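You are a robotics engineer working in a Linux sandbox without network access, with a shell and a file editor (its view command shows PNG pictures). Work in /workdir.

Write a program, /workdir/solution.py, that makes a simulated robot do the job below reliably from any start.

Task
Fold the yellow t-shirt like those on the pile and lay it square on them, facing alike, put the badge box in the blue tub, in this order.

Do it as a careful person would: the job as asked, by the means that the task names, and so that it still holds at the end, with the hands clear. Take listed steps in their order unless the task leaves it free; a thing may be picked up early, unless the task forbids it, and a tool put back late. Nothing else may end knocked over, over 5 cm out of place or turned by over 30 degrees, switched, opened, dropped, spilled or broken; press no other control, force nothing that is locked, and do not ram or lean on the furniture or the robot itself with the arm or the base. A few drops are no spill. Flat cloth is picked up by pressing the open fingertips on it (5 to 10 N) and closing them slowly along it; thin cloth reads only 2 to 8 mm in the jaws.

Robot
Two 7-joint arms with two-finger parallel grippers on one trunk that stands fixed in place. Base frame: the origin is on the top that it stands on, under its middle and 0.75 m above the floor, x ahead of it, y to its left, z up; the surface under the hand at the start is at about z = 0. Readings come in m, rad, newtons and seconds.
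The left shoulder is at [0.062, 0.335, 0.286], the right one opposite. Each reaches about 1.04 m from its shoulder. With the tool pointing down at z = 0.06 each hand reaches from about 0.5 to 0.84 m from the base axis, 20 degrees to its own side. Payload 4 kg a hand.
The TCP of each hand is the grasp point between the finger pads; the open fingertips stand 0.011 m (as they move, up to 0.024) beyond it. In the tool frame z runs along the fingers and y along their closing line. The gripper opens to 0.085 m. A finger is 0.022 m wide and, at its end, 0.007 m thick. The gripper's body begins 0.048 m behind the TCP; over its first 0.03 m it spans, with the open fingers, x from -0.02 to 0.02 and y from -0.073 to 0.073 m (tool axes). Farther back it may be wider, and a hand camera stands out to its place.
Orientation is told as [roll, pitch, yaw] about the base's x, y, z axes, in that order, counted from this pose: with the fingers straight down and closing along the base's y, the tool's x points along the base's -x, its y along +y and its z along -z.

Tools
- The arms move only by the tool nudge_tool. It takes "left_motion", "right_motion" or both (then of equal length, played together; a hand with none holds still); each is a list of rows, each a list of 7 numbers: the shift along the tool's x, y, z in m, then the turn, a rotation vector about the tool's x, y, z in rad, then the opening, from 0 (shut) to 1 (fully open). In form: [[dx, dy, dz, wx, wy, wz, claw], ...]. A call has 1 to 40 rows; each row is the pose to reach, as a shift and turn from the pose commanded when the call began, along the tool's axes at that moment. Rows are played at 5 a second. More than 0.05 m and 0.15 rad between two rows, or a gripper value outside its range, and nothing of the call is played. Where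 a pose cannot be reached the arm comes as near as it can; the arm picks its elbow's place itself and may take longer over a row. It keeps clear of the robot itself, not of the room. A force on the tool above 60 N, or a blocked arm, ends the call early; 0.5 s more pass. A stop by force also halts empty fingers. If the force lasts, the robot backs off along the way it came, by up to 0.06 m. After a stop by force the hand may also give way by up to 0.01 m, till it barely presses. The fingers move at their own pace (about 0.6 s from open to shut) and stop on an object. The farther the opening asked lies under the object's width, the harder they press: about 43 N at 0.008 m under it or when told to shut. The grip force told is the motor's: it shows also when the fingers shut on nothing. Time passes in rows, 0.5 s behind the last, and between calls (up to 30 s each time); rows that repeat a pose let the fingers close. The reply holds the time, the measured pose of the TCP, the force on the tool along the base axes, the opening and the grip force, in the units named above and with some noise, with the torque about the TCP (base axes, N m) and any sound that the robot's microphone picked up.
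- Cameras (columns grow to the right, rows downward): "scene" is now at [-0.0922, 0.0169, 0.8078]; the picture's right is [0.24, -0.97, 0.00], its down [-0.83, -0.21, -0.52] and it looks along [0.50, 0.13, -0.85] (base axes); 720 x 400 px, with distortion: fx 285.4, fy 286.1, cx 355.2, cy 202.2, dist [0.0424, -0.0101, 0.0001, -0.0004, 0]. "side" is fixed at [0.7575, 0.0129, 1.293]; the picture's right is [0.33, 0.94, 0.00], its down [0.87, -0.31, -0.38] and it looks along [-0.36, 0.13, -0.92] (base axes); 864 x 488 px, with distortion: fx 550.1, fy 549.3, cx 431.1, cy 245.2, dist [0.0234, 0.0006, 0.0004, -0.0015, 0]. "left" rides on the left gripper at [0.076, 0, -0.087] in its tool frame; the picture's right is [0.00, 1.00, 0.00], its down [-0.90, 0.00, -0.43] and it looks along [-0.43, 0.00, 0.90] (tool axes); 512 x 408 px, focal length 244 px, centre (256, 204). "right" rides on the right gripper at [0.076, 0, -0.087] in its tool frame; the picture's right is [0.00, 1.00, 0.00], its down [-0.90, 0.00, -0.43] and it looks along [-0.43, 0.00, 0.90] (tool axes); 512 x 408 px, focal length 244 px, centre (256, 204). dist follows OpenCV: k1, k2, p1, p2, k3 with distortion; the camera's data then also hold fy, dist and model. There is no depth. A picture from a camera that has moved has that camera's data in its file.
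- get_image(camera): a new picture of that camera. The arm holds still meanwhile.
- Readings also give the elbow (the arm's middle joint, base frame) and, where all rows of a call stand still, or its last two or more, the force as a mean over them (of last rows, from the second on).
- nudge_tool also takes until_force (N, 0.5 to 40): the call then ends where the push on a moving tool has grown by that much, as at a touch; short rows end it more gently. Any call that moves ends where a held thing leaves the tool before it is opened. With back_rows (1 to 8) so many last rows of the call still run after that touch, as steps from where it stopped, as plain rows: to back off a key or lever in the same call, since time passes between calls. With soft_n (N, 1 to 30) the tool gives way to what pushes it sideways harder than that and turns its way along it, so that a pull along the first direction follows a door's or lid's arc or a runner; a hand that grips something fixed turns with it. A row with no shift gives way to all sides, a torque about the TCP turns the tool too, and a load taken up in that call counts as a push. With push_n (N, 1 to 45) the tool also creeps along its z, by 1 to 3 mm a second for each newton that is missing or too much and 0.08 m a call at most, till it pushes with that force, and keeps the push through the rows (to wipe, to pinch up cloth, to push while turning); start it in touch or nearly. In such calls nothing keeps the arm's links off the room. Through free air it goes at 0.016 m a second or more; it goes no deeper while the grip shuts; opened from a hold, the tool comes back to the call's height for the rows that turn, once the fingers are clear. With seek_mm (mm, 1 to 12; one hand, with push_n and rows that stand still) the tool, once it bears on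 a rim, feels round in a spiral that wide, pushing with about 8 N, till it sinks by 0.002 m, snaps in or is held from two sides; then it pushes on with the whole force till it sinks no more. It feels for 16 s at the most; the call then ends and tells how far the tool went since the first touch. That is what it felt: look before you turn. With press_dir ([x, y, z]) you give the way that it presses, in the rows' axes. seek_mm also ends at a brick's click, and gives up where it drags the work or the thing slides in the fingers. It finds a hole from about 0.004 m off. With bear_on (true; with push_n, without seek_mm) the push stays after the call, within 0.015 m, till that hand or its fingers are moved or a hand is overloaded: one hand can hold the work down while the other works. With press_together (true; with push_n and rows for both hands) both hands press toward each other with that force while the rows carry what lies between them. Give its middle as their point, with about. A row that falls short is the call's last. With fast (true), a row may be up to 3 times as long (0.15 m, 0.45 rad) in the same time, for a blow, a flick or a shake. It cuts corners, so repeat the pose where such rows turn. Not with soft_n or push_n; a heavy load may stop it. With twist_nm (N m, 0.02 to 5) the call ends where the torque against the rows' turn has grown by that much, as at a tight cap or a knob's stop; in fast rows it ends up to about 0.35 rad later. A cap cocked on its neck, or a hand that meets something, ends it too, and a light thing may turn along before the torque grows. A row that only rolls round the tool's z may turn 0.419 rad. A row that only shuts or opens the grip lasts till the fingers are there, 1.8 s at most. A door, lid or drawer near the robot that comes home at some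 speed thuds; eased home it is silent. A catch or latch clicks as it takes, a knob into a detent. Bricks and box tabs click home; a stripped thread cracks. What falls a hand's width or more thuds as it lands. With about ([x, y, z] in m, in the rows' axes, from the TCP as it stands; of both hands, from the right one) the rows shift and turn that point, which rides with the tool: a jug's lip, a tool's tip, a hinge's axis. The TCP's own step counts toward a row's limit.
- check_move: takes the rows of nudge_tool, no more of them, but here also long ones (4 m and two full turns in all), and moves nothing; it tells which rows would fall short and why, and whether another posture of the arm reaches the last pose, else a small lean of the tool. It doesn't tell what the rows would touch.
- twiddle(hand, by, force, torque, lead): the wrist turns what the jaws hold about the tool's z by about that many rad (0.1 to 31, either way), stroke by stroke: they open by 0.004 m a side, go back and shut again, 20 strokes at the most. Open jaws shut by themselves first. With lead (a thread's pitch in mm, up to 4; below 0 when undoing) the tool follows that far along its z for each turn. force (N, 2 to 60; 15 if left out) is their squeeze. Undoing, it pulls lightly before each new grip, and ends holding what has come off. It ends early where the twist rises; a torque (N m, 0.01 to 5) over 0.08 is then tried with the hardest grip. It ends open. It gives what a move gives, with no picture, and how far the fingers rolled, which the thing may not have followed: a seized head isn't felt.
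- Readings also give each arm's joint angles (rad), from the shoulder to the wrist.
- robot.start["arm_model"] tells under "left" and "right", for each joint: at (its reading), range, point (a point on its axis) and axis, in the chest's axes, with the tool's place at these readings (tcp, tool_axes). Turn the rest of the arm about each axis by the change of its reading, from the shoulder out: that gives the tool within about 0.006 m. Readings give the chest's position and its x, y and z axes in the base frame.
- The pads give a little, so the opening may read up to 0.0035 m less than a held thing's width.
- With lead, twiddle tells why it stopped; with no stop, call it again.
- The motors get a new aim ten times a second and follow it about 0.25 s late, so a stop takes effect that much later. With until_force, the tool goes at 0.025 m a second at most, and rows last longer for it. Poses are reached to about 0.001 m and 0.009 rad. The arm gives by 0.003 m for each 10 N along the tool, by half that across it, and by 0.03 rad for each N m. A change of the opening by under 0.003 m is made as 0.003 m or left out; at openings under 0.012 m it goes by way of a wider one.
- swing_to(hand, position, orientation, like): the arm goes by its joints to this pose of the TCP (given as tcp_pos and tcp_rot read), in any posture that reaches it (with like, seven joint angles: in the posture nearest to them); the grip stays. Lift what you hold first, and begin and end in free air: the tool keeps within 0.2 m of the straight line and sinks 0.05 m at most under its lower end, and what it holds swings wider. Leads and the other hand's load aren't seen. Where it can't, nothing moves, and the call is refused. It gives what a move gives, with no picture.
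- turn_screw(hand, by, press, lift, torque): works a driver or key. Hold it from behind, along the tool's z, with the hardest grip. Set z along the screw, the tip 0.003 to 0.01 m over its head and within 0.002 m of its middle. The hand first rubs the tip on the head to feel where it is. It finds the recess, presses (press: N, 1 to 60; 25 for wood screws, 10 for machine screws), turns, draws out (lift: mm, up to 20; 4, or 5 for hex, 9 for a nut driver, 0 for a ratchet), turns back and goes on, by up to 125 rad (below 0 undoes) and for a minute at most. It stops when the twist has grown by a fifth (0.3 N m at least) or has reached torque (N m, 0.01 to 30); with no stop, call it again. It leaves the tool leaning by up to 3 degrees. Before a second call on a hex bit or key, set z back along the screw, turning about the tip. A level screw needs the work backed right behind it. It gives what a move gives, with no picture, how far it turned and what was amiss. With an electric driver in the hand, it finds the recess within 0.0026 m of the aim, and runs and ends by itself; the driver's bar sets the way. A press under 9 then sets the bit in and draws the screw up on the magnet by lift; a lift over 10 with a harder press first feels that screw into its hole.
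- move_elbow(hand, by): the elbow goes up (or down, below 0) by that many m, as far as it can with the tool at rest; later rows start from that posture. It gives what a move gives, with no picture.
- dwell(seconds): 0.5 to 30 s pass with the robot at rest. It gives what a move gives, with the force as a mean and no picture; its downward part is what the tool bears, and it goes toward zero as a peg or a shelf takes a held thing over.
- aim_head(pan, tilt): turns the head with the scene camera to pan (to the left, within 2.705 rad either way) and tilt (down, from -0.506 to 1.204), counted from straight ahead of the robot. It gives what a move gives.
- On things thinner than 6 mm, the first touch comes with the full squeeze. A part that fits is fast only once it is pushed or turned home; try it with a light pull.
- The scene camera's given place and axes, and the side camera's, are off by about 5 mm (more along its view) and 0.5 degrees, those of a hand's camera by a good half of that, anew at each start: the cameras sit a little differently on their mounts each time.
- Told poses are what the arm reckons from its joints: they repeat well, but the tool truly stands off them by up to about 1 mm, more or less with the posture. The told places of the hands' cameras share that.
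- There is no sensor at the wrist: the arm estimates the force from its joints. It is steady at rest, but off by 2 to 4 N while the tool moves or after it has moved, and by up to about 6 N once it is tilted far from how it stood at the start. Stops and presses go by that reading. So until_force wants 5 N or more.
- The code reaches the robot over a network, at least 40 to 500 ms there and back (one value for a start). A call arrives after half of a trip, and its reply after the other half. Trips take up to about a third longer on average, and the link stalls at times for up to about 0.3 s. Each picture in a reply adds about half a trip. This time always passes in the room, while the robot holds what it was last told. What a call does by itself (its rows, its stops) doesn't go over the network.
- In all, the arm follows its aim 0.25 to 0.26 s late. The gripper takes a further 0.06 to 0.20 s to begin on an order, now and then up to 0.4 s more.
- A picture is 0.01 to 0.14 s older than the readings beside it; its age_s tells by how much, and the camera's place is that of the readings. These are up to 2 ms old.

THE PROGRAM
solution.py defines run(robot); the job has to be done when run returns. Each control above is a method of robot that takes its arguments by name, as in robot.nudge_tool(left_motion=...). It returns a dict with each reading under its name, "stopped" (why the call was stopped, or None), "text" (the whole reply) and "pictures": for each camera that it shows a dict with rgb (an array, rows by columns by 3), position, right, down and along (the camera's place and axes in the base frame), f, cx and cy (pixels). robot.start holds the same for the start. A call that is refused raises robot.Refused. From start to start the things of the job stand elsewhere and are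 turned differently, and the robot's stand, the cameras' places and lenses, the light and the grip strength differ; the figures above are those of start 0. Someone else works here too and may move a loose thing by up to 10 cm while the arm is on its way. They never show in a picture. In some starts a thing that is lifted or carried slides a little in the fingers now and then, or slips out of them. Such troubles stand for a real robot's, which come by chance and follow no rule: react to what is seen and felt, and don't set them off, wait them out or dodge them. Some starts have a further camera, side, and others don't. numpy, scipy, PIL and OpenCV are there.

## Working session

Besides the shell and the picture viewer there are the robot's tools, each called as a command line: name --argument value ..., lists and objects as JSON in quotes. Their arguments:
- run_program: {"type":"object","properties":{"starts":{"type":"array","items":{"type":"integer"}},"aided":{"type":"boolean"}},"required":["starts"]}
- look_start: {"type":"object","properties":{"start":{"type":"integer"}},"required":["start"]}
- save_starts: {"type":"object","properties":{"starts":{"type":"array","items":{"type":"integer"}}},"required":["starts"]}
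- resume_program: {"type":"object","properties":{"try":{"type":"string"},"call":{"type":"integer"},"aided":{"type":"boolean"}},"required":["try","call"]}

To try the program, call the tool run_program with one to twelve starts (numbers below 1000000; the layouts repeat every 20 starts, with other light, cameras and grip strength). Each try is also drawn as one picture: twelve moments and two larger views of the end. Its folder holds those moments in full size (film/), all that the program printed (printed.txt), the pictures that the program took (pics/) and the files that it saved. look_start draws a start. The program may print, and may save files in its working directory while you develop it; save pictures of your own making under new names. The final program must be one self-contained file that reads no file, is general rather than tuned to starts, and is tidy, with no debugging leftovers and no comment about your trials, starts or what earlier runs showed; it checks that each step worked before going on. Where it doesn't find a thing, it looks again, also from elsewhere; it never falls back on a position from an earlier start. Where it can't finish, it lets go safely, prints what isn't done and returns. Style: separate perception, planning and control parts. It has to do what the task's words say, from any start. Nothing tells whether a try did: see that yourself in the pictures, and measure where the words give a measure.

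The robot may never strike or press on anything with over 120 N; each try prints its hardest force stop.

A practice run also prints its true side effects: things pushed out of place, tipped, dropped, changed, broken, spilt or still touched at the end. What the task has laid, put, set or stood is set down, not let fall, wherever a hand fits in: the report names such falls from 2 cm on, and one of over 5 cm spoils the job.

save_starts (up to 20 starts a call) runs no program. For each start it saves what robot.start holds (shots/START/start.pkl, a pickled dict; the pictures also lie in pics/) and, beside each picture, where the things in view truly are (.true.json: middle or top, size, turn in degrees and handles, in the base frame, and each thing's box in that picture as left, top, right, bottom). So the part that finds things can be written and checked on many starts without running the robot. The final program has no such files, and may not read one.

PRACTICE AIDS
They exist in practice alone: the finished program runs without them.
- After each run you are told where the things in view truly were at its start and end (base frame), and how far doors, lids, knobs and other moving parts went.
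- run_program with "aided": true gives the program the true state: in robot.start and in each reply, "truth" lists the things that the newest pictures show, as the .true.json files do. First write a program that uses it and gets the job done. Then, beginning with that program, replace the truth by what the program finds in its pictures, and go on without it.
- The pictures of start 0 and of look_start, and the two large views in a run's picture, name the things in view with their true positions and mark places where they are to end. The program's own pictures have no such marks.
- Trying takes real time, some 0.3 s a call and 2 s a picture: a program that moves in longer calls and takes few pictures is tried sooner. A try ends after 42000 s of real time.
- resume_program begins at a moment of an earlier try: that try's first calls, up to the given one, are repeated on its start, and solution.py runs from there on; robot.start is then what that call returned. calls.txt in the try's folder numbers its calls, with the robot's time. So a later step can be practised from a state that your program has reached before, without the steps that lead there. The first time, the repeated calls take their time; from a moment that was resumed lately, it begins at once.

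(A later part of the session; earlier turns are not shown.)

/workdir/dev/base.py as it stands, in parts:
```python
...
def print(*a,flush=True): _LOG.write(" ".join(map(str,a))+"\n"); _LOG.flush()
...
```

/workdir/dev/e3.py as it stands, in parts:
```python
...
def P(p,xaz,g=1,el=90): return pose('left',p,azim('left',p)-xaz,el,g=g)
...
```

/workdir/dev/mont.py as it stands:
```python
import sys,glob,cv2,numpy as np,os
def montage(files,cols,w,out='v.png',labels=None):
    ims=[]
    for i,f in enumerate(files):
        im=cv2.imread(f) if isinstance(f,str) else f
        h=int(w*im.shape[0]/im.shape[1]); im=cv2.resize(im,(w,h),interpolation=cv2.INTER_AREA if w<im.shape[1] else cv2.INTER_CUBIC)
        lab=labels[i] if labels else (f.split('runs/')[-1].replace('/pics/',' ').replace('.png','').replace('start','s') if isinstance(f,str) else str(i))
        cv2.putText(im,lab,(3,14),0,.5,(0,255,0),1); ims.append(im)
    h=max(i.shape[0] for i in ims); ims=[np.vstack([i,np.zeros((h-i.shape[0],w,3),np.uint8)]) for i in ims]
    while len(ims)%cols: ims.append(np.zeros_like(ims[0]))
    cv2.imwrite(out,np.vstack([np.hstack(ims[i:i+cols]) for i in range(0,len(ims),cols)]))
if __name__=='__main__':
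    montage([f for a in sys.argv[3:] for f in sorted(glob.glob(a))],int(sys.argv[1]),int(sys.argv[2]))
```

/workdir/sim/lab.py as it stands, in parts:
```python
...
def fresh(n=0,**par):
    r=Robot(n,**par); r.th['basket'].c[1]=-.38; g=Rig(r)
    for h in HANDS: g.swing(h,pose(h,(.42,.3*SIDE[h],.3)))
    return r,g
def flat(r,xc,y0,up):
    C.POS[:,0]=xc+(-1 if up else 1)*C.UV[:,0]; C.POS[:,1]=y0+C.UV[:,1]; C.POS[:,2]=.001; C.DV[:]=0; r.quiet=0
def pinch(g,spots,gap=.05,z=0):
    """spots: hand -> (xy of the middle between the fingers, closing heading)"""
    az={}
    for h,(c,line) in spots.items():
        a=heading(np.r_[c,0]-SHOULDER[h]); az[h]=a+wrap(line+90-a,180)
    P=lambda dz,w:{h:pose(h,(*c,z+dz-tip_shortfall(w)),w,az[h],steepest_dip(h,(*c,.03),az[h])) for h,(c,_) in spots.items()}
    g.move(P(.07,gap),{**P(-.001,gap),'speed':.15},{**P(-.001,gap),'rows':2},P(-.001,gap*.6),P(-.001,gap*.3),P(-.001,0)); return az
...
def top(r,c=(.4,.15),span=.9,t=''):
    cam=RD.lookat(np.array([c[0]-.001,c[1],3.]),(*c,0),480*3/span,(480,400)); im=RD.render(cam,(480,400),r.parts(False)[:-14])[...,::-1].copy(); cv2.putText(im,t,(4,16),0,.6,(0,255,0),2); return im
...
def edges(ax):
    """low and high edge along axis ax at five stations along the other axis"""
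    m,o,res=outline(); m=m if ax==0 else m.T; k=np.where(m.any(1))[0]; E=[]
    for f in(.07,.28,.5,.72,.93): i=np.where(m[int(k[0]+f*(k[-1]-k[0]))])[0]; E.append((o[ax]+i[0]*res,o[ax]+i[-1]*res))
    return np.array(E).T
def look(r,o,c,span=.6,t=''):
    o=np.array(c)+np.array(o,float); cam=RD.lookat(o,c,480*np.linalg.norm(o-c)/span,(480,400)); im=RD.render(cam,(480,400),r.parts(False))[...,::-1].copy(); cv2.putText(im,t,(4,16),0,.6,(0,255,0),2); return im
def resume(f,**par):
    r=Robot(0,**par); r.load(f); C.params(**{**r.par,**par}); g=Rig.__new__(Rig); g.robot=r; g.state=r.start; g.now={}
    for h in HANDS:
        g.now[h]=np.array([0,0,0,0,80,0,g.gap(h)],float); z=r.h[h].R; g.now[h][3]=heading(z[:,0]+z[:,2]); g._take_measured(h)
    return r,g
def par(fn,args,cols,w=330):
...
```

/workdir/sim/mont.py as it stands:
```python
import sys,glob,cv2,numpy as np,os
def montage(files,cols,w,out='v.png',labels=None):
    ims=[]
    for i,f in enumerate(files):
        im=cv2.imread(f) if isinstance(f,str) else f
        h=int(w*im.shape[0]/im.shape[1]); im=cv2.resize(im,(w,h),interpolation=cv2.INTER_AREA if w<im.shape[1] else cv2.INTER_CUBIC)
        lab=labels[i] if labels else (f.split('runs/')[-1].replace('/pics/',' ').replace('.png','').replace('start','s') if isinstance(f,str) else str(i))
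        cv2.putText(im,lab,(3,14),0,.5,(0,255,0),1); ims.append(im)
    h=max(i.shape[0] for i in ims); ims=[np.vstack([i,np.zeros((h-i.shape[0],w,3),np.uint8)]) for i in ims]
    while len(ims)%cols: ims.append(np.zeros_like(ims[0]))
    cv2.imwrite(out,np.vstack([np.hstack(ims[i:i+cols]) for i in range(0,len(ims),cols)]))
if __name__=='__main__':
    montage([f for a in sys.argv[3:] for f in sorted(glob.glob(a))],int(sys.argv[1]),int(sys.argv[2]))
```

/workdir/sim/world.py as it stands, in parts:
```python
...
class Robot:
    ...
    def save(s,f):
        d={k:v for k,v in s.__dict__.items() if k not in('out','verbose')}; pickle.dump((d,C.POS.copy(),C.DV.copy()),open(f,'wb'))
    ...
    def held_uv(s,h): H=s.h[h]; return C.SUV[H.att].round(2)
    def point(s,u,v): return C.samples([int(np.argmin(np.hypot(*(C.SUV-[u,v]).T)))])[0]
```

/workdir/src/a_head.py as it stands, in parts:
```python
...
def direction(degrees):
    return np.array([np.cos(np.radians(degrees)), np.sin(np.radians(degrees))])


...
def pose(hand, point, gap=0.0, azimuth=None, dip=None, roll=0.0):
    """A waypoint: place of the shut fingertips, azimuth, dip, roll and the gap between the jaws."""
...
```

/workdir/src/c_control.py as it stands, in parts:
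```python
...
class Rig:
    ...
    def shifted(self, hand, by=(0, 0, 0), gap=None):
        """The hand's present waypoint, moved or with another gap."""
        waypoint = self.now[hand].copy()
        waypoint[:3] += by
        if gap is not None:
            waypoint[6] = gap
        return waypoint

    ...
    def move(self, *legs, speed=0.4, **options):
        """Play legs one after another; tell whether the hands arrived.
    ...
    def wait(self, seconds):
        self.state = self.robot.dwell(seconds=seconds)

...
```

```bash
cd /workdir; cat dev/base.py dev/e2.py dev/e3.py; ls runs/004_start0 runs/004_start0/*; cat shots/0/pics/000_scene.true.json
```

```text
import numpy as np, time, os, sys, cv2, json
from scipy.spatial.transform import Rotation as Rot
np.set_printoptions(precision=3,suppress=True,linewidth=200)
R0=np.diag([-1.,1,-1])
H=('left','right'); OTHER={'left':'right','right':'left'}; SIDE={'left':1,'right':-1}
SH={'left':np.array([.06,.33,.286]),'right':np.array([.06,-.33,.286])}
def rpy(v): return Rot.from_euler('xyz',v).as_matrix()@R0
def tool(az,el,roll=0.):
    a,e=np.radians([az,el])
    z=np.array([np.cos(e)*np.cos(a),np.cos(e)*np.sin(a),-np.sin(e)])
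    x=np.array([np.sin(e)*np.cos(a),np.sin(e)*np.sin(a),np.cos(e)])
    return np.stack([x,np.cross(z,x),z],1)@Rot.from_rotvec([0,0,np.radians(roll)]).as_matrix()
def azim(h,p): return np.degrees(np.arctan2(p[1]-SH[h][1],p[0]-SH[h][0]))
def steep(h,p,lim=0.70):
    d=np.hypot(*(np.array(p[:2])-SH[h][:2]))
    for el in np.arange(90,-35,-1.):
        e=np.radians(el)
        if np.hypot(d-.31*np.cos(e),p[2]+.31*np.sin(e)-.286)<lim: return el
    return el
def pose(h,p,roll=0,el=None,az=None,g=0):
    return np.array([*p,azim(h,p) if az is None else az,steep(h,p) if el is None else el,roll,g],float)
def project(p,X):
    X=np.asarray(X,float)-np.asarray(p['position'])
    z=np.maximum(X@np.asarray(p['along']),1e-3); x=X@np.asarray(p['right'])/z; y=X@np.asarray(p['down'])/z
    if 'dist' in p:
        k1,k2,p1,p2,k3=p['dist']; r=np.minimum(x*x+y*y,4); s=1+r*(k1+r*(k2+r*k3))
        x,y=x*s+2*p1*x*y+p2*(r+2*x*x),y*s+p1*(r+2*y*y)+2*p2*x*y
    return np.stack([p['f']*x+p['cx'],p.get('fy',p['f'])*y+p['cy']],-1)
def yellow(rgb):
    r,g,b=cv2.GaussianBlur(rgb.astype(np.float32),(0,0),0.8).transpose(2,0,1)
    return (b<0.55*r)&(g-b>0.55*(r-b))&(g<r*1.0)&(r>25)
def plane_mask(p,X):
    uv=project(p,X).astype(np.float32)
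    return cv2.remap(yellow(p['rgb']).astype(np.uint8),uv[...,0],uv[...,1],cv2.INTER_NEAREST)
def biggest(m):
    m=cv2.morphologyEx(m,cv2.MORPH_OPEN,np.ones((3,3),np.uint8))
    n,l,st,_=cv2.connectedComponentsWithStats(m)
    return l==1+np.argmax(st[1:,4]) if n>1 else m>0
class Out(Exception): pass
_LOG=open("log.txt","w")
def print(*a,flush=True): _LOG.write(" ".join(map(str,a))+"\n"); _LOG.flush()
class Bot:
    def __init__(s,robot,deadline):
        s.r=robot; s.last=robot.start; s.dead=deadline; s.c={}; s.cmd={}; s.t0=time.time(); s.truth=None; s.n=0
        for h in H: s.sync(h)
        s.note(s.last)
    def sync(s,h): s.cmd[h]=(np.array(s.last[h+'_tcp_pos']),rpy(s.last[h+'_tcp_rot']))
    def note(s,r):
        for t in r.get('truth',[]) or []:
            if t['name']=='yellow t-shirt': s.truth=t
    def call(s,name,**kw):
        if time.time()>s.dead: raise Out()
        t=time.time(); t0=s.last.get('t',0); r=getattr(s.r,name)(**kw); s.n+=1
        if 'left_tcp_pos' in r: s.last=r
        s.note(r)
        print(f"[{s.n}] {name} {kw.get('camera','')} t={r.get('t')} dt={r.get('t',t0)-t0:.1f} real={time.time()-t:.0f} clock={time.strftime('%H:%M:%S')} stop={r.get('stopped')}",flush=True)
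        return r
    def show(s,h):
        r=s.last; print('    ',h,r[h+'_tcp_pos'],'err',np.array(r[h+'_tcp_pos'])-s.cmd[h][0],'F',r[h+'_force'],'w',r[h+'_width'],'q',np.round(r[h+'_joint angles'],2),flush=True)
    def swing(s,h,P):
        R=tool(*P[3:6]); e=Rot.from_matrix(R@R0).as_euler('xyz')
        s.call('swing_to',hand=h,position=list(map(float,P[:3])),orientation=list(map(float,e)),like=[float(-SIDE[h]*np.radians(P[3])),.3,0,1.5,0,1.3,float(SIDE[h]*np.radians(P[5]))])
        s.c[h]=P.copy(); s.c[h][6]=min(1,s.last[h+'_width']/.085); s.sync(h); s.show(h)
    def play(s,*segs,step=0.08,turn=0.25,**kw):
        """each seg: dict hand->pose, optional n / step"""
        hands=[h for h in H if any(h in g for g in segs)]; cur={h:s.c[h].copy() for h in hands}; tr={h:[] for h in hands}
        for g in segs:
            n=g.get('n',1); st=g.get('step',step)
            for h in hands:
                if h in g:
                    a,b=cur[h],g[h]; Rs=[tool(*(a+(b-a)*k/8)[3:6]) for k in range(9)]
                    ang=8*max(Rot.from_matrix(Rs[k].T@Rs[k+1]).magnitude() for k in range(8))
                    n=max(n,int(np.ceil(np.linalg.norm((b-a)[:3])/st)),int(np.ceil(ang/turn)))
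            for h in hands:
                b=g.get(h,cur[h]); tr[h]+=[cur[h]+(b-cur[h])*k/n for k in range(1,n+1)]; cur[h]=b.copy()
        N=len(tr[hands[0]])
        for i in range(0,N,40):
            a={}; fast=False
            for h in hands:
                p,R=s.cmd[h]; rows=[]; pp,RR=p,R
                for P in tr[h][i:i+40]:
                    Q=tool(*P[3:6])
                    fast|=np.linalg.norm(P[:3]-pp)>0.0495 or Rot.from_matrix(RR.T@Q).magnitude()>0.148; pp,RR=P[:3],Q
                    rows.append([*map(float,R.T@(P[:3]-p)),*map(float,Rot.from_matrix(R.T@Q).as_rotvec()),float(np.clip(P[6],0,1))])
                a[h+'_motion']=rows
            if fast: a['fast']=True
            r=s.call('nudge_tool',**a,**kw); print('     rows',len(rows),'fast',fast)
            for h in hands:
                P=tr[h][i:i+40][-1]; s.c[h]=P.copy(); s.cmd[h]=(P[:3].copy(),tool(*P[3:6])); s.show(h)
                if r['stopped'] or kw or np.linalg.norm(np.array(r[h+'_tcp_pos'])-P[:3])>0.012:
                    s.sync(h); s.c[h][:3]=s.cmd[h][0]
            if r['stopped'] or kw: print('     TEXT',[l for l in r['text'].split('\n') if not l.startswith(('left_','right_','chest','head','t:'))])
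            if r['stopped']: break
        return r
    def at(s,h,dz=0,g=None,z=None):
        P=s.c[h].copy(); P[2]+=dz
        if z is not None: P[2]=z
        if g is not None: P[6]=g
        return P
    def pic(s,cam):
        r=s.call('get_image',camera=cam); t=s.truth
        print('     truth',t['own_corners'],'neck',t['neck'],'open',t['lies_open'],flush=True)
        return r['pictures'][cam]
LANE=int(os.getcwd().split('start')[-1].split('_')[0])
def hang_low(B,h):
    p=B.pic('scene'); P=B.c[h][:3]; v=P[:2]-p['position'][:2]; v/=np.linalg.norm(v); w=np.array([-v[1],v[0],0])
    a,z=np.meshgrid(np.arange(-.2,.2,.004),np.arange(P[2],-.05,-.004))
    X=np.array([P[0],P[1],0])+a[...,None]*w+z[...,None]*np.array([0,0,1.])
    m=biggest(plane_mask(p,X)); low=z[m].min() if m.any() else 0.3
    print('  hang length',P[2]-low); return P[2]-low
def find_tip(B,h,u,box=(.12,.74,-.3,.55)):
    p=B.pic(h); x,y=np.meshgrid(np.arange(box[0],box[1],.002),np.arange(box[2],box[3],.002))
    m=biggest(plane_mask(p,np.stack([x,y,x*0+.006],-1))); Q=np.stack([x[m],y[m]],1)
    d=Q@u; tip=Q[d>d.max()-.004].mean(0); near=Q[np.linalg.norm(Q-tip,axis=1)<.06].mean(0)
    v=(tip-near)/np.linalg.norm(tip-near); print('  tip',tip,v); return tip,v
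def pinch(B,h,tip,v,extra={}):
    along=LANE%2; c=tip-v*(0.025 if not along else 0.018)
    az=azim(h,c); xdir=np.degrees(np.arctan2(v[1],v[0]))+90*along
    roll=(az-xdir+90)%180-90; el=steep(h,(*c,.03),.725)
    if el<90: roll=0
    g=0.7
    B.play({h:pose(h,(*c,.09),roll,el,g=g),**extra},{h:pose(h,(*c,.024),roll,el,g=g),'step':.035})
    if LANE%4<2:
        B.play({h:B.at(h),'n':2},{h:B.at(h,g=0),'n':5},push_n=7)
    else:
        B.play({h:B.at(h,z=.0165)},{h:B.at(h,z=.0215,g=0.25),'n':2},{h:B.at(h,z=.022,g=0)})
def which(B,h):
    d=np.linalg.norm(np.array(B.truth['own_corners'])-B.c[h][:3],axis=1); print('  ',h,'dist to corners',d); return d.argmin()
def regrasp(B,h,top):
    o=OTHER[h]; s=SIDE[o]
    look=pose(o,(.40,.25+s*.2,.36),0,90,g=.7)
    park=pose(o,(.36,.55 if s>0 else -.35,.36),0,90,g=1)
    B.play({o:B.at(o,g=.8),h:B.at(h,.02),'n':2},{o:B.at(o,.12,g=1),h:B.at(h,.12)},{h:pose(h,(.47,.16,top)),o:park},{'n':1,h:pose(h,(.47,.16,top))})
    L=hang_low(B,h); B.pic('side'); which(B,h)
    T=np.array([.45,.36 if s>0 else .13]); run=min(.3,L-.12)
    B.play({h:pose(h,(*T,L+.02))},{h:pose(h,(T[0],T[1]-s*(run+.05),L-run)),o:pose(o,(T[0]-.03,T[1]+s*.05,.28),0,90,g=.7),'step':.06})
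    tip,v=find_tip(B,o,np.array([0,s])); B.pic('side')
    pinch(B,o,tip,v); return L
def run(robot):
    B=Bot(robot,DEADLINE); print('LANE',LANE,time.ctime())
    try: job(B)
    except Out: print('out of time')
def job(B):
    c=np.array(B.truth['centre']); top=B.truth['top_z']
    B.swing('right',pose('right',(c[0],c[1],.3),0,90)); B.swing('left',pose('left',(.45,.3,.35),0,90))
    if LANE<2:
        for g in ((1,.7,.35,0) if LANE==0 else (.85,.5,.15)):
            B.play({'left':pose('left',(.45,.3,.035),0,90,g=g)},{'left':pose('left',(.45,.3,.035),0,90,g=g)})
            B.play({'left':B.at('left',z=.0)},step=.003,until_force=8); print(B.call('dwell',seconds=.5)['text'])
    B.play({'left':pose('left',(.40,.62,.45),0,90,g=1)}); B.pic('left'); B.pic('right')
    z,g=[(.085,.7),(.07,.6),(.10,.8)][LANE%3]
    B.play({'right':pose('right',(c[0],c[1],z),0,90,g=g)},{'right':pose('right',(c[0],c[1],z),0,90,g=0)},step=.07)
    B.play({'right':B.at('right',z=.45)},{'right':pose('right',(.47,.16,.78))},{'right':pose('right',(.47,.16,.78))})
    L=hang_low(B,'right'); B.pic('side')
    T=np.array([.45,.38]); run=min(.25,L-.15)
    B.play({'right':pose('right',(*T,L+.02))},{'right':pose('right',(T[0],T[1]-run-.05,L-run)),'left':pose('left',(T[0]-.03,T[1]+.05,.28),0,90,g=.7),'step':.06})
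    tip,v=find_tip(B,'left',np.array([0,1.])); B.pic('side')
    pinch(B,'left',tip,v)
    # hand over: left lifts while right lets go
    B.play({'left':B.at('left',.1)},{'right':B.at('right',g=.9),'left':B.at('left',.2),'n':2},{'right':pose('right',(.38,-.3,.36),0,90,g=1),'left':pose('left',(.47,.2,1.02))},{'left':pose('left',(.47,.2,1.02))})
    L=hang_low(B,'left'); B.pic('side'); which(B,'left')
    T=np.array([.45,.13])
    B.play({'left':pose('left',(*T,L+.02))},{'left':pose('left',(T[0],T[1]+.35,L-.3)),'right':pose('right',(T[0]-.05,T[1]-.05,.28),0,90,g=.7),'step':.06})
    tip,v=find_tip(B,'right',np.array([0,-1.])); B.pic('side')
    pinch(B,'right',tip,v)
    span=L-.07
    yl=.15+span/2; yr=.15-span/2
    PL=pose('left',(.5,yl,.72),0); PR=pose('right',(.5,yr,.72),0)
    B.play({'right':B.at('right',.15),'left':pose('left',(.5,yl-.12,.72))},{'right':pose('right',(.5,yr+.1,.72))},{'left':PL,'right':PR,'step':.05},{'left':PL})
    B.call('aim_head',pan=.25,tilt=.6); B.pic('scene'); B.pic('side'); a=which(B,'left'); b=which(B,'right')
    K=np.array(B.truth['own_corners']); D=K[K[:,2].argmin()]; depth=.72-D[2]; print('lobe',D,depth)
    dy=np.clip(.25-D[1],-.3,.3)
    B.play({h:pose(h,(.58,B.c[h][1]+dy,depth+.02)) for h in H},{**{h:pose(h,(.33,B.c[h][1]+dy,depth-.22)) for h in H},'step':.05})
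    B.pic('side'); B.call('aim_head',pan=.3,tilt=.95); B.pic('scene')
    K=np.array(B.truth['own_corners']); D=K[np.where(K[:,2]<.04,K[:,0],-1).argmax()]
    h=min(H,key=lambda h:abs(B.c[h][1]-D[1])); o=OTHER[h]; s=SIDE[h]; print('free',h,'D',D)
    B.play({h:pose(h,(.36,.25+s*.1,.15),el=90 if h=='right' else 100),o:pose(o,(.36,.25-s*.3,.45))},{h:B.at(h)*0+pose(h,(.36,.25+s*.1,.15),el=90 if h=='right' else 100,g=.9)},{h:pose(h,(D[0]-.03,D[1]+s*.03,.32),0,g=.7)})
    tip,v=find_tip(B,h,np.array([1.,0])); B.pic('side')
    pinch(B,h,tip,v)
    span=.66
    PL=pose('left',(.55,.2+span/2,.85),0); PR=pose('right',(.55,.2-span/2,.85),0)
    B.play({h:B.at(h,.15)},{'left':PL,'right':PR},{'left':PL})
    B.call('aim_head',pan=.3,tilt=.55); B.pic('scene'); B.pic('side'); which(B,'left'); which(B,'right')
    B.play({'left':pose('left',(.55,.2+.38,.85)),'right':pose('right',(.55,.2-.38,.85)),'step':.02}); B.pic('scene'); B.pic('side')
LANE=int(os.getcwd().split('start')[-1].split('_')[0])
def things(r):
    for t in r.get('truth',[]):
        if t['name'] in('shirt board','folded yellow t-shirt','badge box','blue tub','helper tray'): print('   ',t['name'],t['centre'],t['yaw'],t['tilt'])
def look(B,y=.70):
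    B.play({'left':pose('left',(.42,y,.42),azim('left',(.42,y)),90,g=1)}); r=B.call('get_image',camera='left'); things(r); return r
def P(p,xaz,g=1,el=90): return pose('left',p,azim('left',p)-xaz,el,g=g)
def run(robot):
    B=Bot(robot,DEADLINE)
    B.swing('right',pose('right',(.4,-.15,.35),0,90)); B.swing('left',pose('left',(.42,.62,.42),0,90))
    r=look(B)
    if LANE==0:
        B.play({'left':P((.378,.913,.12),90)},{'left':P((.378,.913,.0125),90),'step':.03})
        B.play({'left':P((.378,.81,.0125),90),'step':.02}); B.call('get_image',camera='side')
        B.play({'left':P((.378,.70,.0125),90),'step':.02})
        B.play({'left':P((.378,.72,.0125),90)},{'left':P((.378,.72,.15),90)}); look(B,.55)
        B.play({'left':P((.378,.34,.15),-90)},{'left':P((.378,.34,.0125),-90),'step':.03})
        B.play({'left':P((.378,.45,.0125),-90),'step':.02})
        B.play({'left':P((.378,.561,.0125),-90),'step':.02})
        B.play({'left':P((.378,.54,.0125),-90)},{'left':P((.378,.54,.15),-90)}); look(B)
    if LANE==1:
        B.play({'left':P((.376,.73,.12),0)},{'left':P((.376,.73,.07),0),'step':.03})
        B.play({'left':P((.376,.73,.03),0),'step':.004},until_force=10)
        B.play({'left':B.at('left'),'n':3},{'left':P((.376,.63,B.c['left'][2]),0),'step':.015},push_n=15)
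        B.play({'left':B.at('left',.1)}); look(B)
    if LANE==2:
        B.swing('left',pose('left',(.35,.88,.4),0,90))
        for p in[(.45,.45,.4),(.56,.47,.4),(.22,.47,.08),(.45,.6,.35),(.3,.61,.2),(.22,.61,.08)]:
            B.play({'right':pose('right',p,0,steep('right',p,.72))},step=.045,turn=.14); B.call('get_image',camera='side')
    if LANE==3:
        b=[t for t in r['truth'] if t['name']=='badge box'][0]; t=[t for t in r['truth'] if 'tub' in t['name']][0]; tc=t.get('top',t.get('centre'))
        x=(b['yaw']+90)%180-90; c=b['centre']
        B.play({'left':P((c[0],c[1],.16),x)}); B.call('get_image',camera='left')
        B.play({'left':P((c[0],c[1],.037),x),'step':.03}); B.play({'left':B.at('left',g=.046/.085)})
        B.play({'left':B.at('left',.1)},{'left':P((tc[0],tc[1],.14),t['yaw'],g=.046/.085)}); B.call('get_image',camera='left')
        B.play({'left':P((tc[0],tc[1],.05),t['yaw'],g=.046/.085)}); B.play({'left':B.at('left',z=.03),'step':.004},until_force=6)
        B.play({'left':B.at('left',g=.75)},{'left':B.at('left',.12,g=.75)}); look(B)
runs/004_start0/calls.txt
runs/004_start0/film.png
runs/004_start0/printed.txt
runs/004_start0/solution.py

runs/004_start0:
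calls.txt
film
film.png
pics
printed.txt
solution.py

runs/004_start0/film:
00_0s.png
01_16s.png
02_27s.png
03_33s.png
04_46s.png
05_52s.png
06_65s.png
07_77s.png
08_84s.png
09_90s.png
10_97s.png
11_104s.png

runs/004_start0/pics:
000_left.json
000_left.png
000_right.json
000_right.png
000_scene.json
000_scene.png
000_side.json
000_side.png
022_left.json
022_left.png
023_right.json
023_right.png
027_scene.json
027_scene.png
028_side.json
028_side.png
030_left.json
030_left.png
032_side.json
032_side.png
037_scene.json
037_scene.png
038_side.json
038_side.png
040_right.json
040_right.png
042_side.json
042_side.png
049_scene.json
049_scene.png
050_side.json
050_side.png
052_side.json
052_side.png
055_scene.json
055_scene.png
057_right.json
057_right.png
058_side.json
058_side.png
{"time_s": 0.0, "things": [{"name": "yellow t-shirt", "centre": [0.398, -0.129, 0.05], "corners": [[0.311, -0.043, 0.073], [0.297, -0.224, 0.019], [0.493, -0.209, 0.009], [0.515, -0.082, 0.013]], "top_z": 0.145, "own_corners": [[0.357, -0.226, 0.006], [0.374, -0.195, 0.006], [0.438, -0.226, 0.035], [0.425, -0.224, 0.008]], "lies_open": 0.13, "neck": [0.42, -0.07, 0.083], "box": [403, 175, 473, 247]}, {"name": "badge box", "centre": [0.669, 0.55, 0.019], "size": [0.075, 0.05, 0.03], "yaw": 81.0, "tilt": 0, "foot_top_z": [0.004, 0.034], "box": [257, 105, 282, 124]}, {"name": "fair tub", "top": [0.657, 0.706, 0.004], "size": [0.144, 0.104], "yaw": 88.0}, {"name": "shirt basket", "centre": [0.404, -0.125, 0.03], "size": [0.24, 0.31, 0.06], "yaw": 90.0, "tilt": 0, "foot_top_z": [0.0, 0.06], "box": [392, 157, 482, 263]}, {"name": "folded yellow t-shirt", "centre": [0.376, 0.734, 0.035], "size": [0.286, 0.372, 0.02], "yaw": 93.0, "tilt": 0, "foot_top_z": [0.026, 0.045], "box": [119, 123, 241, 206]}, {"name":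 "helper tray", "centre": [0.669, 0.55, 0.005], "size": [0.105, 0.085, 0.009], "yaw": 77.0, "tilt": 0, "foot_top_z": [0.0, 0.009], "box": [254, 112, 287, 128]}, {"name": "folded yellow t-shirt", "centre": [0.372, 0.728, 0.015], "size": [0.286, 0.372, 0.02], "yaw": 90.0, "tilt": 0, "foot_top_z": [0.002, 0.028], "box": [138, 130, 247, 206]}, {"name": "yellow plug", "centre": [0.147, 0.425, 0.012], "size": [0.014, 0.014, 0.07], "yaw": -91.0, "tilt": 91, "foot_top_z": [0.004, 0.019]}, {"name": "shirt board", "centre": [0.378, 0.732, 0.003], "size": [0.32, 0.39, 0.006], "yaw": 91.0, "tilt": 0, "foot_top_z": [0.0, 0.006], "box": [110, 129, 255, 217]}]}
```

View /workdir/start0/pics/000_side.png

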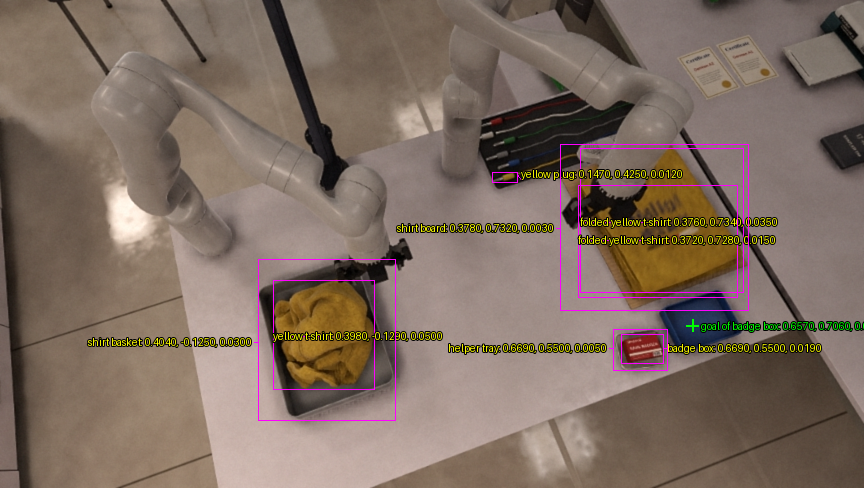

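View /workdir/start0/pics/000_scene.png

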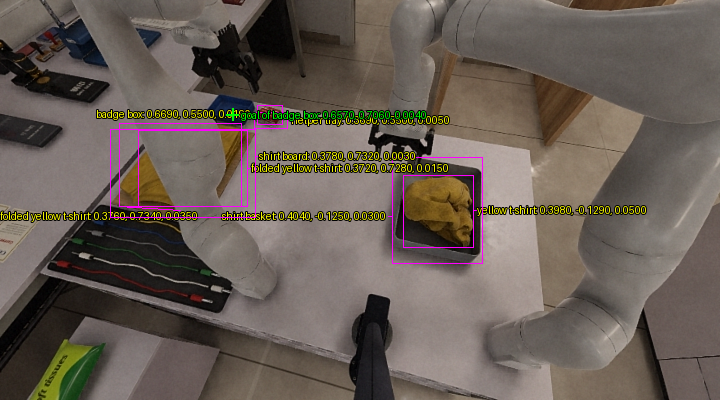

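```bash
cd /workdir/sim; cat > x5.py <<'EOF'
from lab import *
def vtop(u): return np.interp(u,[.074,.201,.367],[0,.055,.174])
def release(g): g.move({h:g.shifted(h,gap=.04) for h in HANDS},{h:g.shifted(h,(0,0,.1),.04) for h in HANDS})
def G(lb,lift):
    ims=[]; r,g=fresh(0,lb=lb); xc,y0=.42,-.22; flat(r,xc,y0,True)
    X={'right':xc-.215,'left':xc+.215}; yf=y0+.375
    g.move({h:pose(h,(X[h],yf,.15),.05) for h in HANDS})
    az=pinch(g,{h:((X[h],yf),90) for h in HANDS},gap=.04)
    W=lambda y,z:{h:pose(h,(X[h],y,z)) for h in HANDS}
    g.move(W(yf-.03,.15),{**W(yf-.1,lift),'ease':True},speed=.2); g.wait(1); ims.append(look(r,(0.3,-2,.4),(xc,yf-.1,.2),.8,t=f'G {lb} {lift}'))
    g.move(W(yf-.1+.03,.27),W(yf-.1+.30,.02),W(yf-.1+.31,.008),speed=.2); release(g); ims.append(top(r,(xc,.15),.85))
    print('G',lb,lift,[round(float((r.point(u,.675)-r.point(u,.075))[1]),3) for u in(-.143,0,.143)]); r.save(f'/tmp/G{lb}_{lift}.pkl')
    return ims
def H7(lb,su,lift):
    ims=[]; r,g=fresh(0,lb=lb); xc,y0=.42,-.22; flat(r,xc,y0,False); v=vtop(su)+.015
    X={'right':xc-su,'left':xc+su}; ys=y0+v; ye=y0+.75-v
    g.move({h:pose(h,(X[h],ys,.15),.05) for h in HANDS})
    az=pinch(g,{h:((X[h],ys),0) for h in HANDS},gap=.04)
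    W=lambda y,z:{h:pose(h,(X[h],y,z)) for h in HANDS}
    g.move(W(ys+.04,lift*.5),W(ys+.15,lift),W(ys+.35,lift),speed=.2); ims.append(look(r,(1,-2,1),(xc,ys+.25,.1),.8,t=f'H7 {lb} {su} {lift}'))
    g.move(W(ye-.15,lift),W(ye-.02,.03),W(ye-.01,.008),speed=.2); release(g); ims.append(top(r,(xc,.3),.85))
    r.save(f'/tmp/H{lb}_{su}_{lift}.pkl'); return ims
def go(k,*a): return {'G':G,'H':H7}[k](*a)
par(go,[('G',lb,l) for lb in(.009,.014,.02) for l in(.31,)]+[('H',lb,su,l) for lb in(.009,.014,.02) for su,l in((.11,.08),(.143,.08),(.143,.16))],6,330)
EOF
time python x5.py 2>&1 | grep -v '^!!' | tail -30
```

```text
G 0.009 0.31 [0.015, 0.01, 0.002]
G 0.02 0.31 [0.015, 0.007, -0.0]
G 0.014 0.31 [0.014, 0.007, -0.001]
real	0m32.589s
user	1m1.020s
sys	0m0.392s
```

View /workdir/sim/v.png

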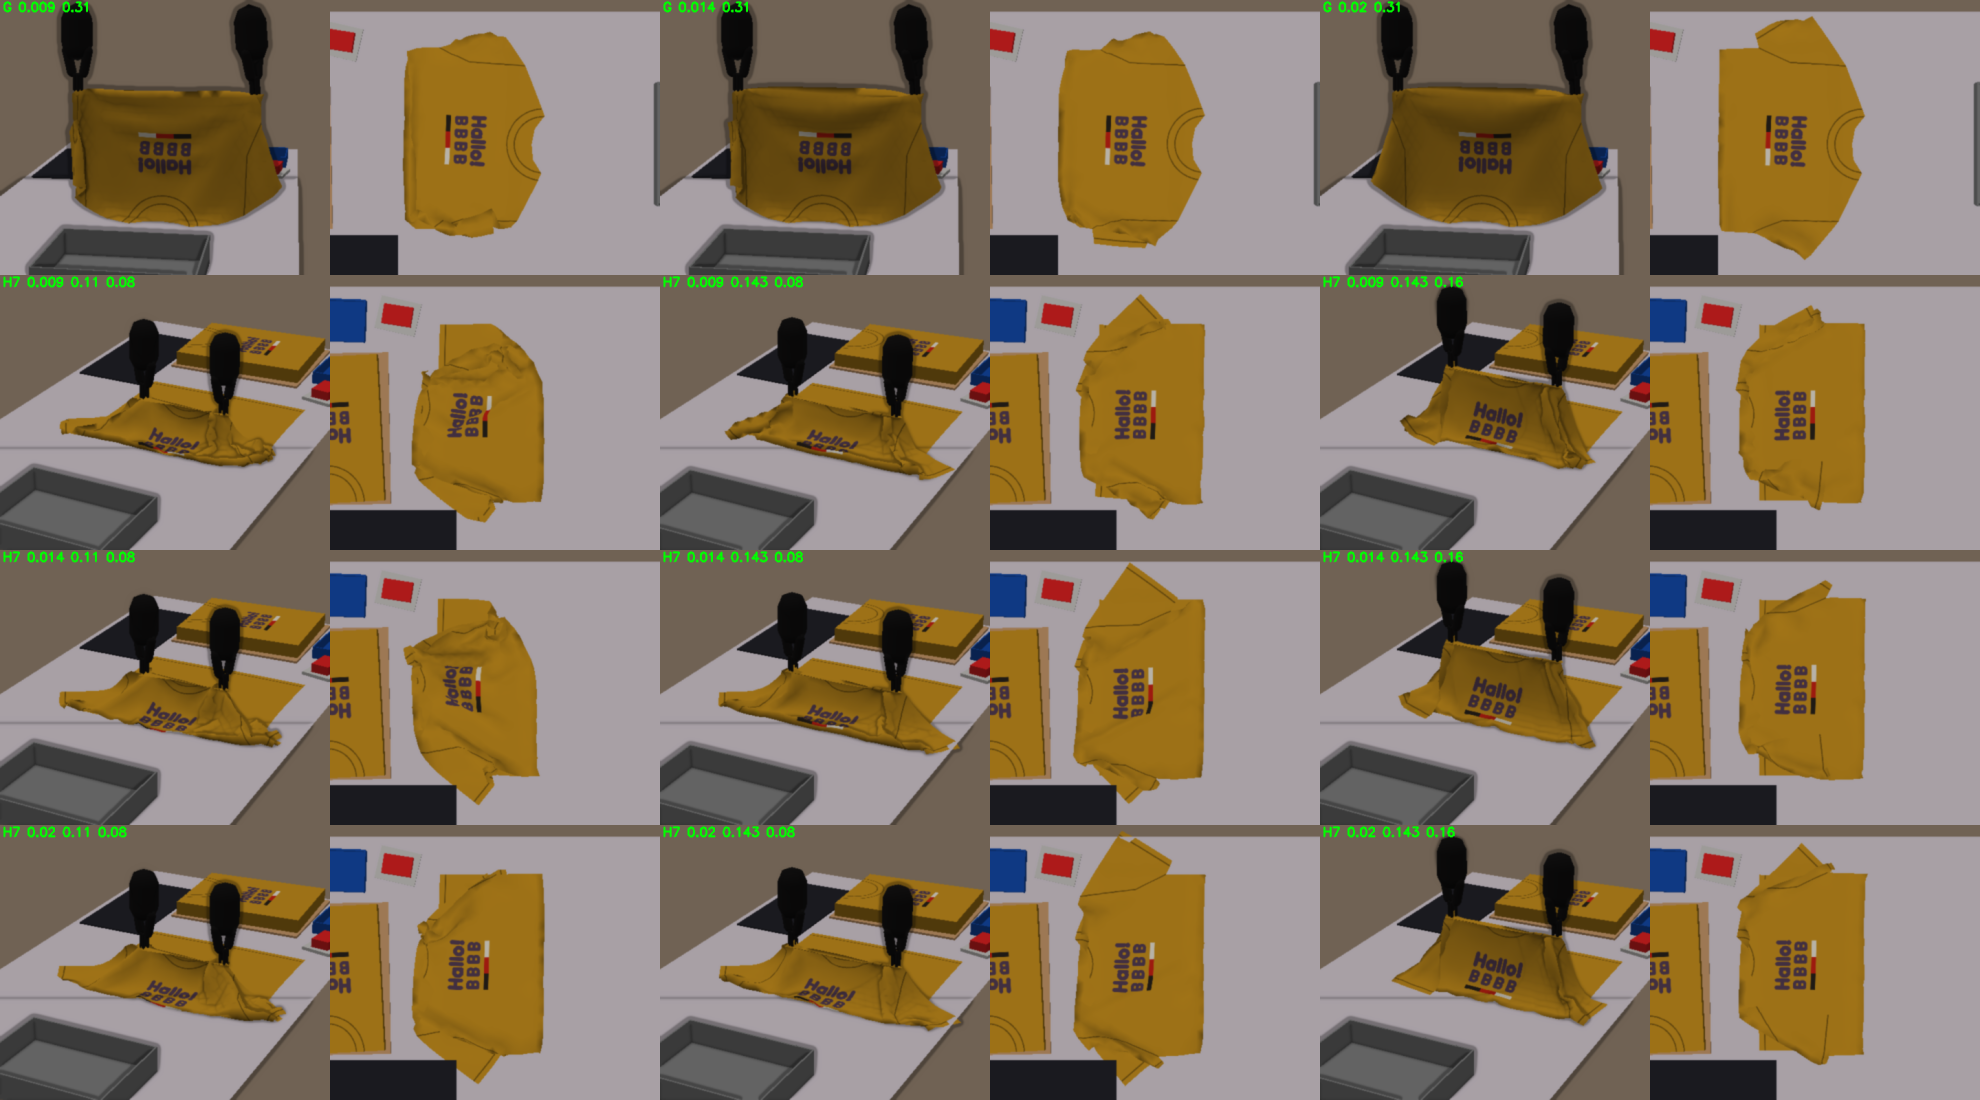

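```bash
cd /workdir/sim; cat > x6.py <<'EOF'
from lab import *
def release(g): g.move({h:g.shifted(h,gap=.04) for h in HANDS},{h:g.shifted(h,(0,0,.1),.04) for h in HANDS})
def go(lb,vs,line):
    ims=[]; r,g=resume(f'/tmp/G{lb}_0.31.pkl'); n=r.point(0,.03); 
    x=r.point(0,.2)[0]+.143; yn=n[1]-.03; yb=C.POS[:,1].max()
    ya,yb=yn+vs,yb-.022
    g.move({'left':pose('left',(x,yb,.15),.05),'right':pose('right',(x-.1,ya,.15),.05)})
    pinch(g,{'right':((x,ya),line),'left':((x,yb),line)},gap=.045); half=(yb-ya)/2+.002
    print(lb,r.held_uv('right').tolist()[::3],r.held_uv('left').tolist()[::3])
    def T(c,z,th): 
        d=direction(th)*half; return {'left':pose('left',(*(c+d),z),azimuth=(th-180)*.8+30),'right':pose('right',(*(c-d),z),azimuth=th*.5+40)}
    c=np.array([x,(ya+yb)/2]); r.th['board'].c[1]-=.36; r.th['pile'].c[1]-=.36; r.th['tray'].c[0]=r.th['box'].c[0]=.7; P=r.th['pile'].c; top_=.045
    cx=P[0]-.186+vs+half; y0=P[1]+.143; w=.286-.025
    g.move(T(c-[.05,0],.2,90),{**T(c-[.12,0],.58,90),'ease':True},{**T(np.array([cx,y0-.224]),.58,0),'ease':True},speed=.25); g.wait(1); ims+=[look(r,(0.3,-2,.2),(cx,y0-.2,.33),.8,t=f'{lb} {vs} {line}'),look(r,(2,0,.2),(cx,y0-.2,.33),.8)]
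    g.move(T(np.array([cx,y0-.224]),.52+top_,0),T(np.array([cx,y0+.01]),w+top_,0),speed=.2); ims.append(look(r,(2,-.5,.5),(cx,y0-.1,.2),.7))
    g.move(T(np.array([cx,y0-.14]),w-.12+top_,0),T(np.array([cx,y0-w]),.02+top_,0),T(np.array([cx,y0-w-.005]),.012+top_,0),speed=.2)
    release(g); g.move({h:g.shifted(h,(0,.2*SIDE[h],.2)) for h in HANDS}); ims.append(top(r,P[:2],.55)); print(lb,vs,line,'x',edges(0)-P[0],'y',edges(1)-P[1],C.POS[:,2].max())
    return ims
par(go,[(lb,vs,0) for lb in(.009,.014,.02) for vs in(.085,)]+[(.014,.085,90)],4,440)
EOF
time python x6.py 2>&1 | tail -50
```

```text
!! [9] t=30.6 self 10 20 -0.083
0.014 [[-0.18, 0.08], [-0.13, 0.08], [-0.17, 0.09], [-0.15, 0.67], [-0.14, 0.68]] [[-0.17, 0.36], [-0.16, 0.37], [-0.12, 0.37], [-0.15, 0.35], [-0.14, 0.41]]
!! [11] t=36.2 press left 152
!! [13] t=44.7 SHORT left 0 [0.557 0.315 0.579] 0.109 [-0.31  1.2  -1.18  0.06 -0.73  2.01  0.95]
!! [14] t=45.7 SHORT left 0 [0.624 0.249 0.563] 0.045 [-0.28  1.22 -0.97  0.06 -0.83  2.01  0.94]
!! [15] t=46.9 SHORT left 1 [0.646 0.211 0.605] 0.107 [-0.12  1.29 -0.79  0.06 -1.1   2.01  0.57]
!! [16] t=47.9 SHORT left 0 [0.634 0.177 0.588] 0.124 [ 0.01  1.4  -0.83  0.06 -1.23  2.01  0.09]
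0.014 0.085 0 x [[0.325 0.267 0.171 0.157 0.147]
 [0.363 0.405 0.407 0.259 0.179]] y [[-0.161 -0.277 -0.375 -0.443 -0.343]
 [-0.111 -0.163 -0.193 -0.215 -0.263]] 0.06108976
!! [9] t=30.6 self 10 20 -0.083
0.014 [[-0.16, 0.06], [-0.15, 0.65], [-0.16, 0.1], [-0.14, 0.09]] [[-0.15, 0.34], [-0.14, 0.34], [-0.15, 0.36], [-0.14, 0.41]]
!! [11] t=35.8 press left 152
!! [13] t=43.7 SHORT left 0 [0.557 0.315 0.579] 0.109 [-0.31  1.2  -1.18  0.06 -0.74  2.01  0.95]
!! [14] t=44.7 SHORT left 0 [0.624 0.249 0.563] 0.045 [-0.28  1.22 -0.97  0.06 -0.84  2.01  0.93]
!! [15] t=45.9 SHORT left 1 [0.646 0.211 0.605] 0.107 [-0.12  1.29 -0.79  0.06 -1.11  2.01  0.57]
!! [16] t=46.9 SHORT left 0 [0.634 0.177 0.588] 0.124 [ 0.01  1.4  -0.83  0.06 -1.23  2.01  0.09]
0.014 0.085 90 x [[0.238 0.16  0.132 0.058 0.054]
 [0.306 0.39  0.414 0.344 0.084]] y [[-0.183 -0.315 -0.383 -0.397 -0.333]
 [-0.083 -0.145 -0.147 -0.169 -0.205]] 0.06812408
!! [9] t=30.6 self 10 20 -0.083
0.009 [[-0.18, 0.08], [-0.13, 0.09], [-0.17, 0.09], [-0.15, 0.08], [-0.14, 0.67]] [[-0.17, 0.39], [-0.17, 0.34], [-0.12, 0.41], [-0.12, 0.34], [-0.16, 0.42], [-0.15, 0.43], [-0.14, 0.36], [-0.13, 0.36]]
!! [11] t=36.2 press left 152
!! [13] t=44.7 SHORT left 0 [0.542 0.315 0.581] 0.112 [-0.34  1.15 -1.26  0.06 -0.59  2.01  0.99]
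!! [14] t=45.7 SHORT left 0 [0.615 0.253 0.574] 0.036 [-0.32  1.15 -1.02  0.06 -0.72  2.01  1.01]
!! [15] t=46.9 SHORT left 1 [0.639 0.227 0.623] 0.12 [-0.14  1.23 -0.82  0.06 -0.99  2.01  0.64]
!! [16] t=47.9 SHORT left 0 [0.628 0.181 0.601] 0.138 [ 0.    1.33 -0.86  0.06 -1.09  2.01  0.17]
0.009 0.085 0 x [[0.244 0.16  0.094 0.076 0.068]
 [0.298 0.35  0.372 0.294 0.112]] y [[-0.218 -0.29  -0.336 -0.366 -0.304]
 [-0.1   -0.13  -0.118 -0.168 -0.21 ]] 0.098790035
!! [9] t=30.6 self 10 20 -0.083
0.02 [[-0.18, 0.08], [-0.13, 0.09], [-0.17, 0.09], [-0.15, 0.09]] [[-0.17, 0.36], [-0.16, 0.37], [-0.12, 0.36], [-0.15, 0.35], [-0.14, 0.39]]
!! [11] t=36.2 press left 152
!! [13] t=44.7 SHORT left 0 [0.558 0.315 0.579] 0.11 [-0.31  1.2  -1.19  0.06 -0.73  2.01  0.95]
!! [14] t=45.7 SHORT left 0 [0.624 0.247 0.563] 0.044 [-0.28  1.22 -0.97  0.06 -0.83  2.01  0.93]
!! [15] t=46.9 SHORT left 1 [0.646 0.21  0.605] 0.107 [-0.12  1.29 -0.79  0.06 -1.1   2.01  0.57]
!! [16] t=47.9 SHORT left 0 [0.634 0.176 0.589] 0.124 [ 0.01  1.39 -0.83  0.06 -1.23  2.01  0.09]
0.02 0.085 0 x [[0.231 0.211 0.149 0.117 0.037]
 [0.289 0.363 0.419 0.301 0.127]] y [[-0.161 -0.237 -0.359 -0.343 -0.283]
 [-0.085 -0.115 -0.141 -0.185 -0.215]] 0.07893391
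real	0m15.118s
user	0m27.552s
sys	0m0.220s
```

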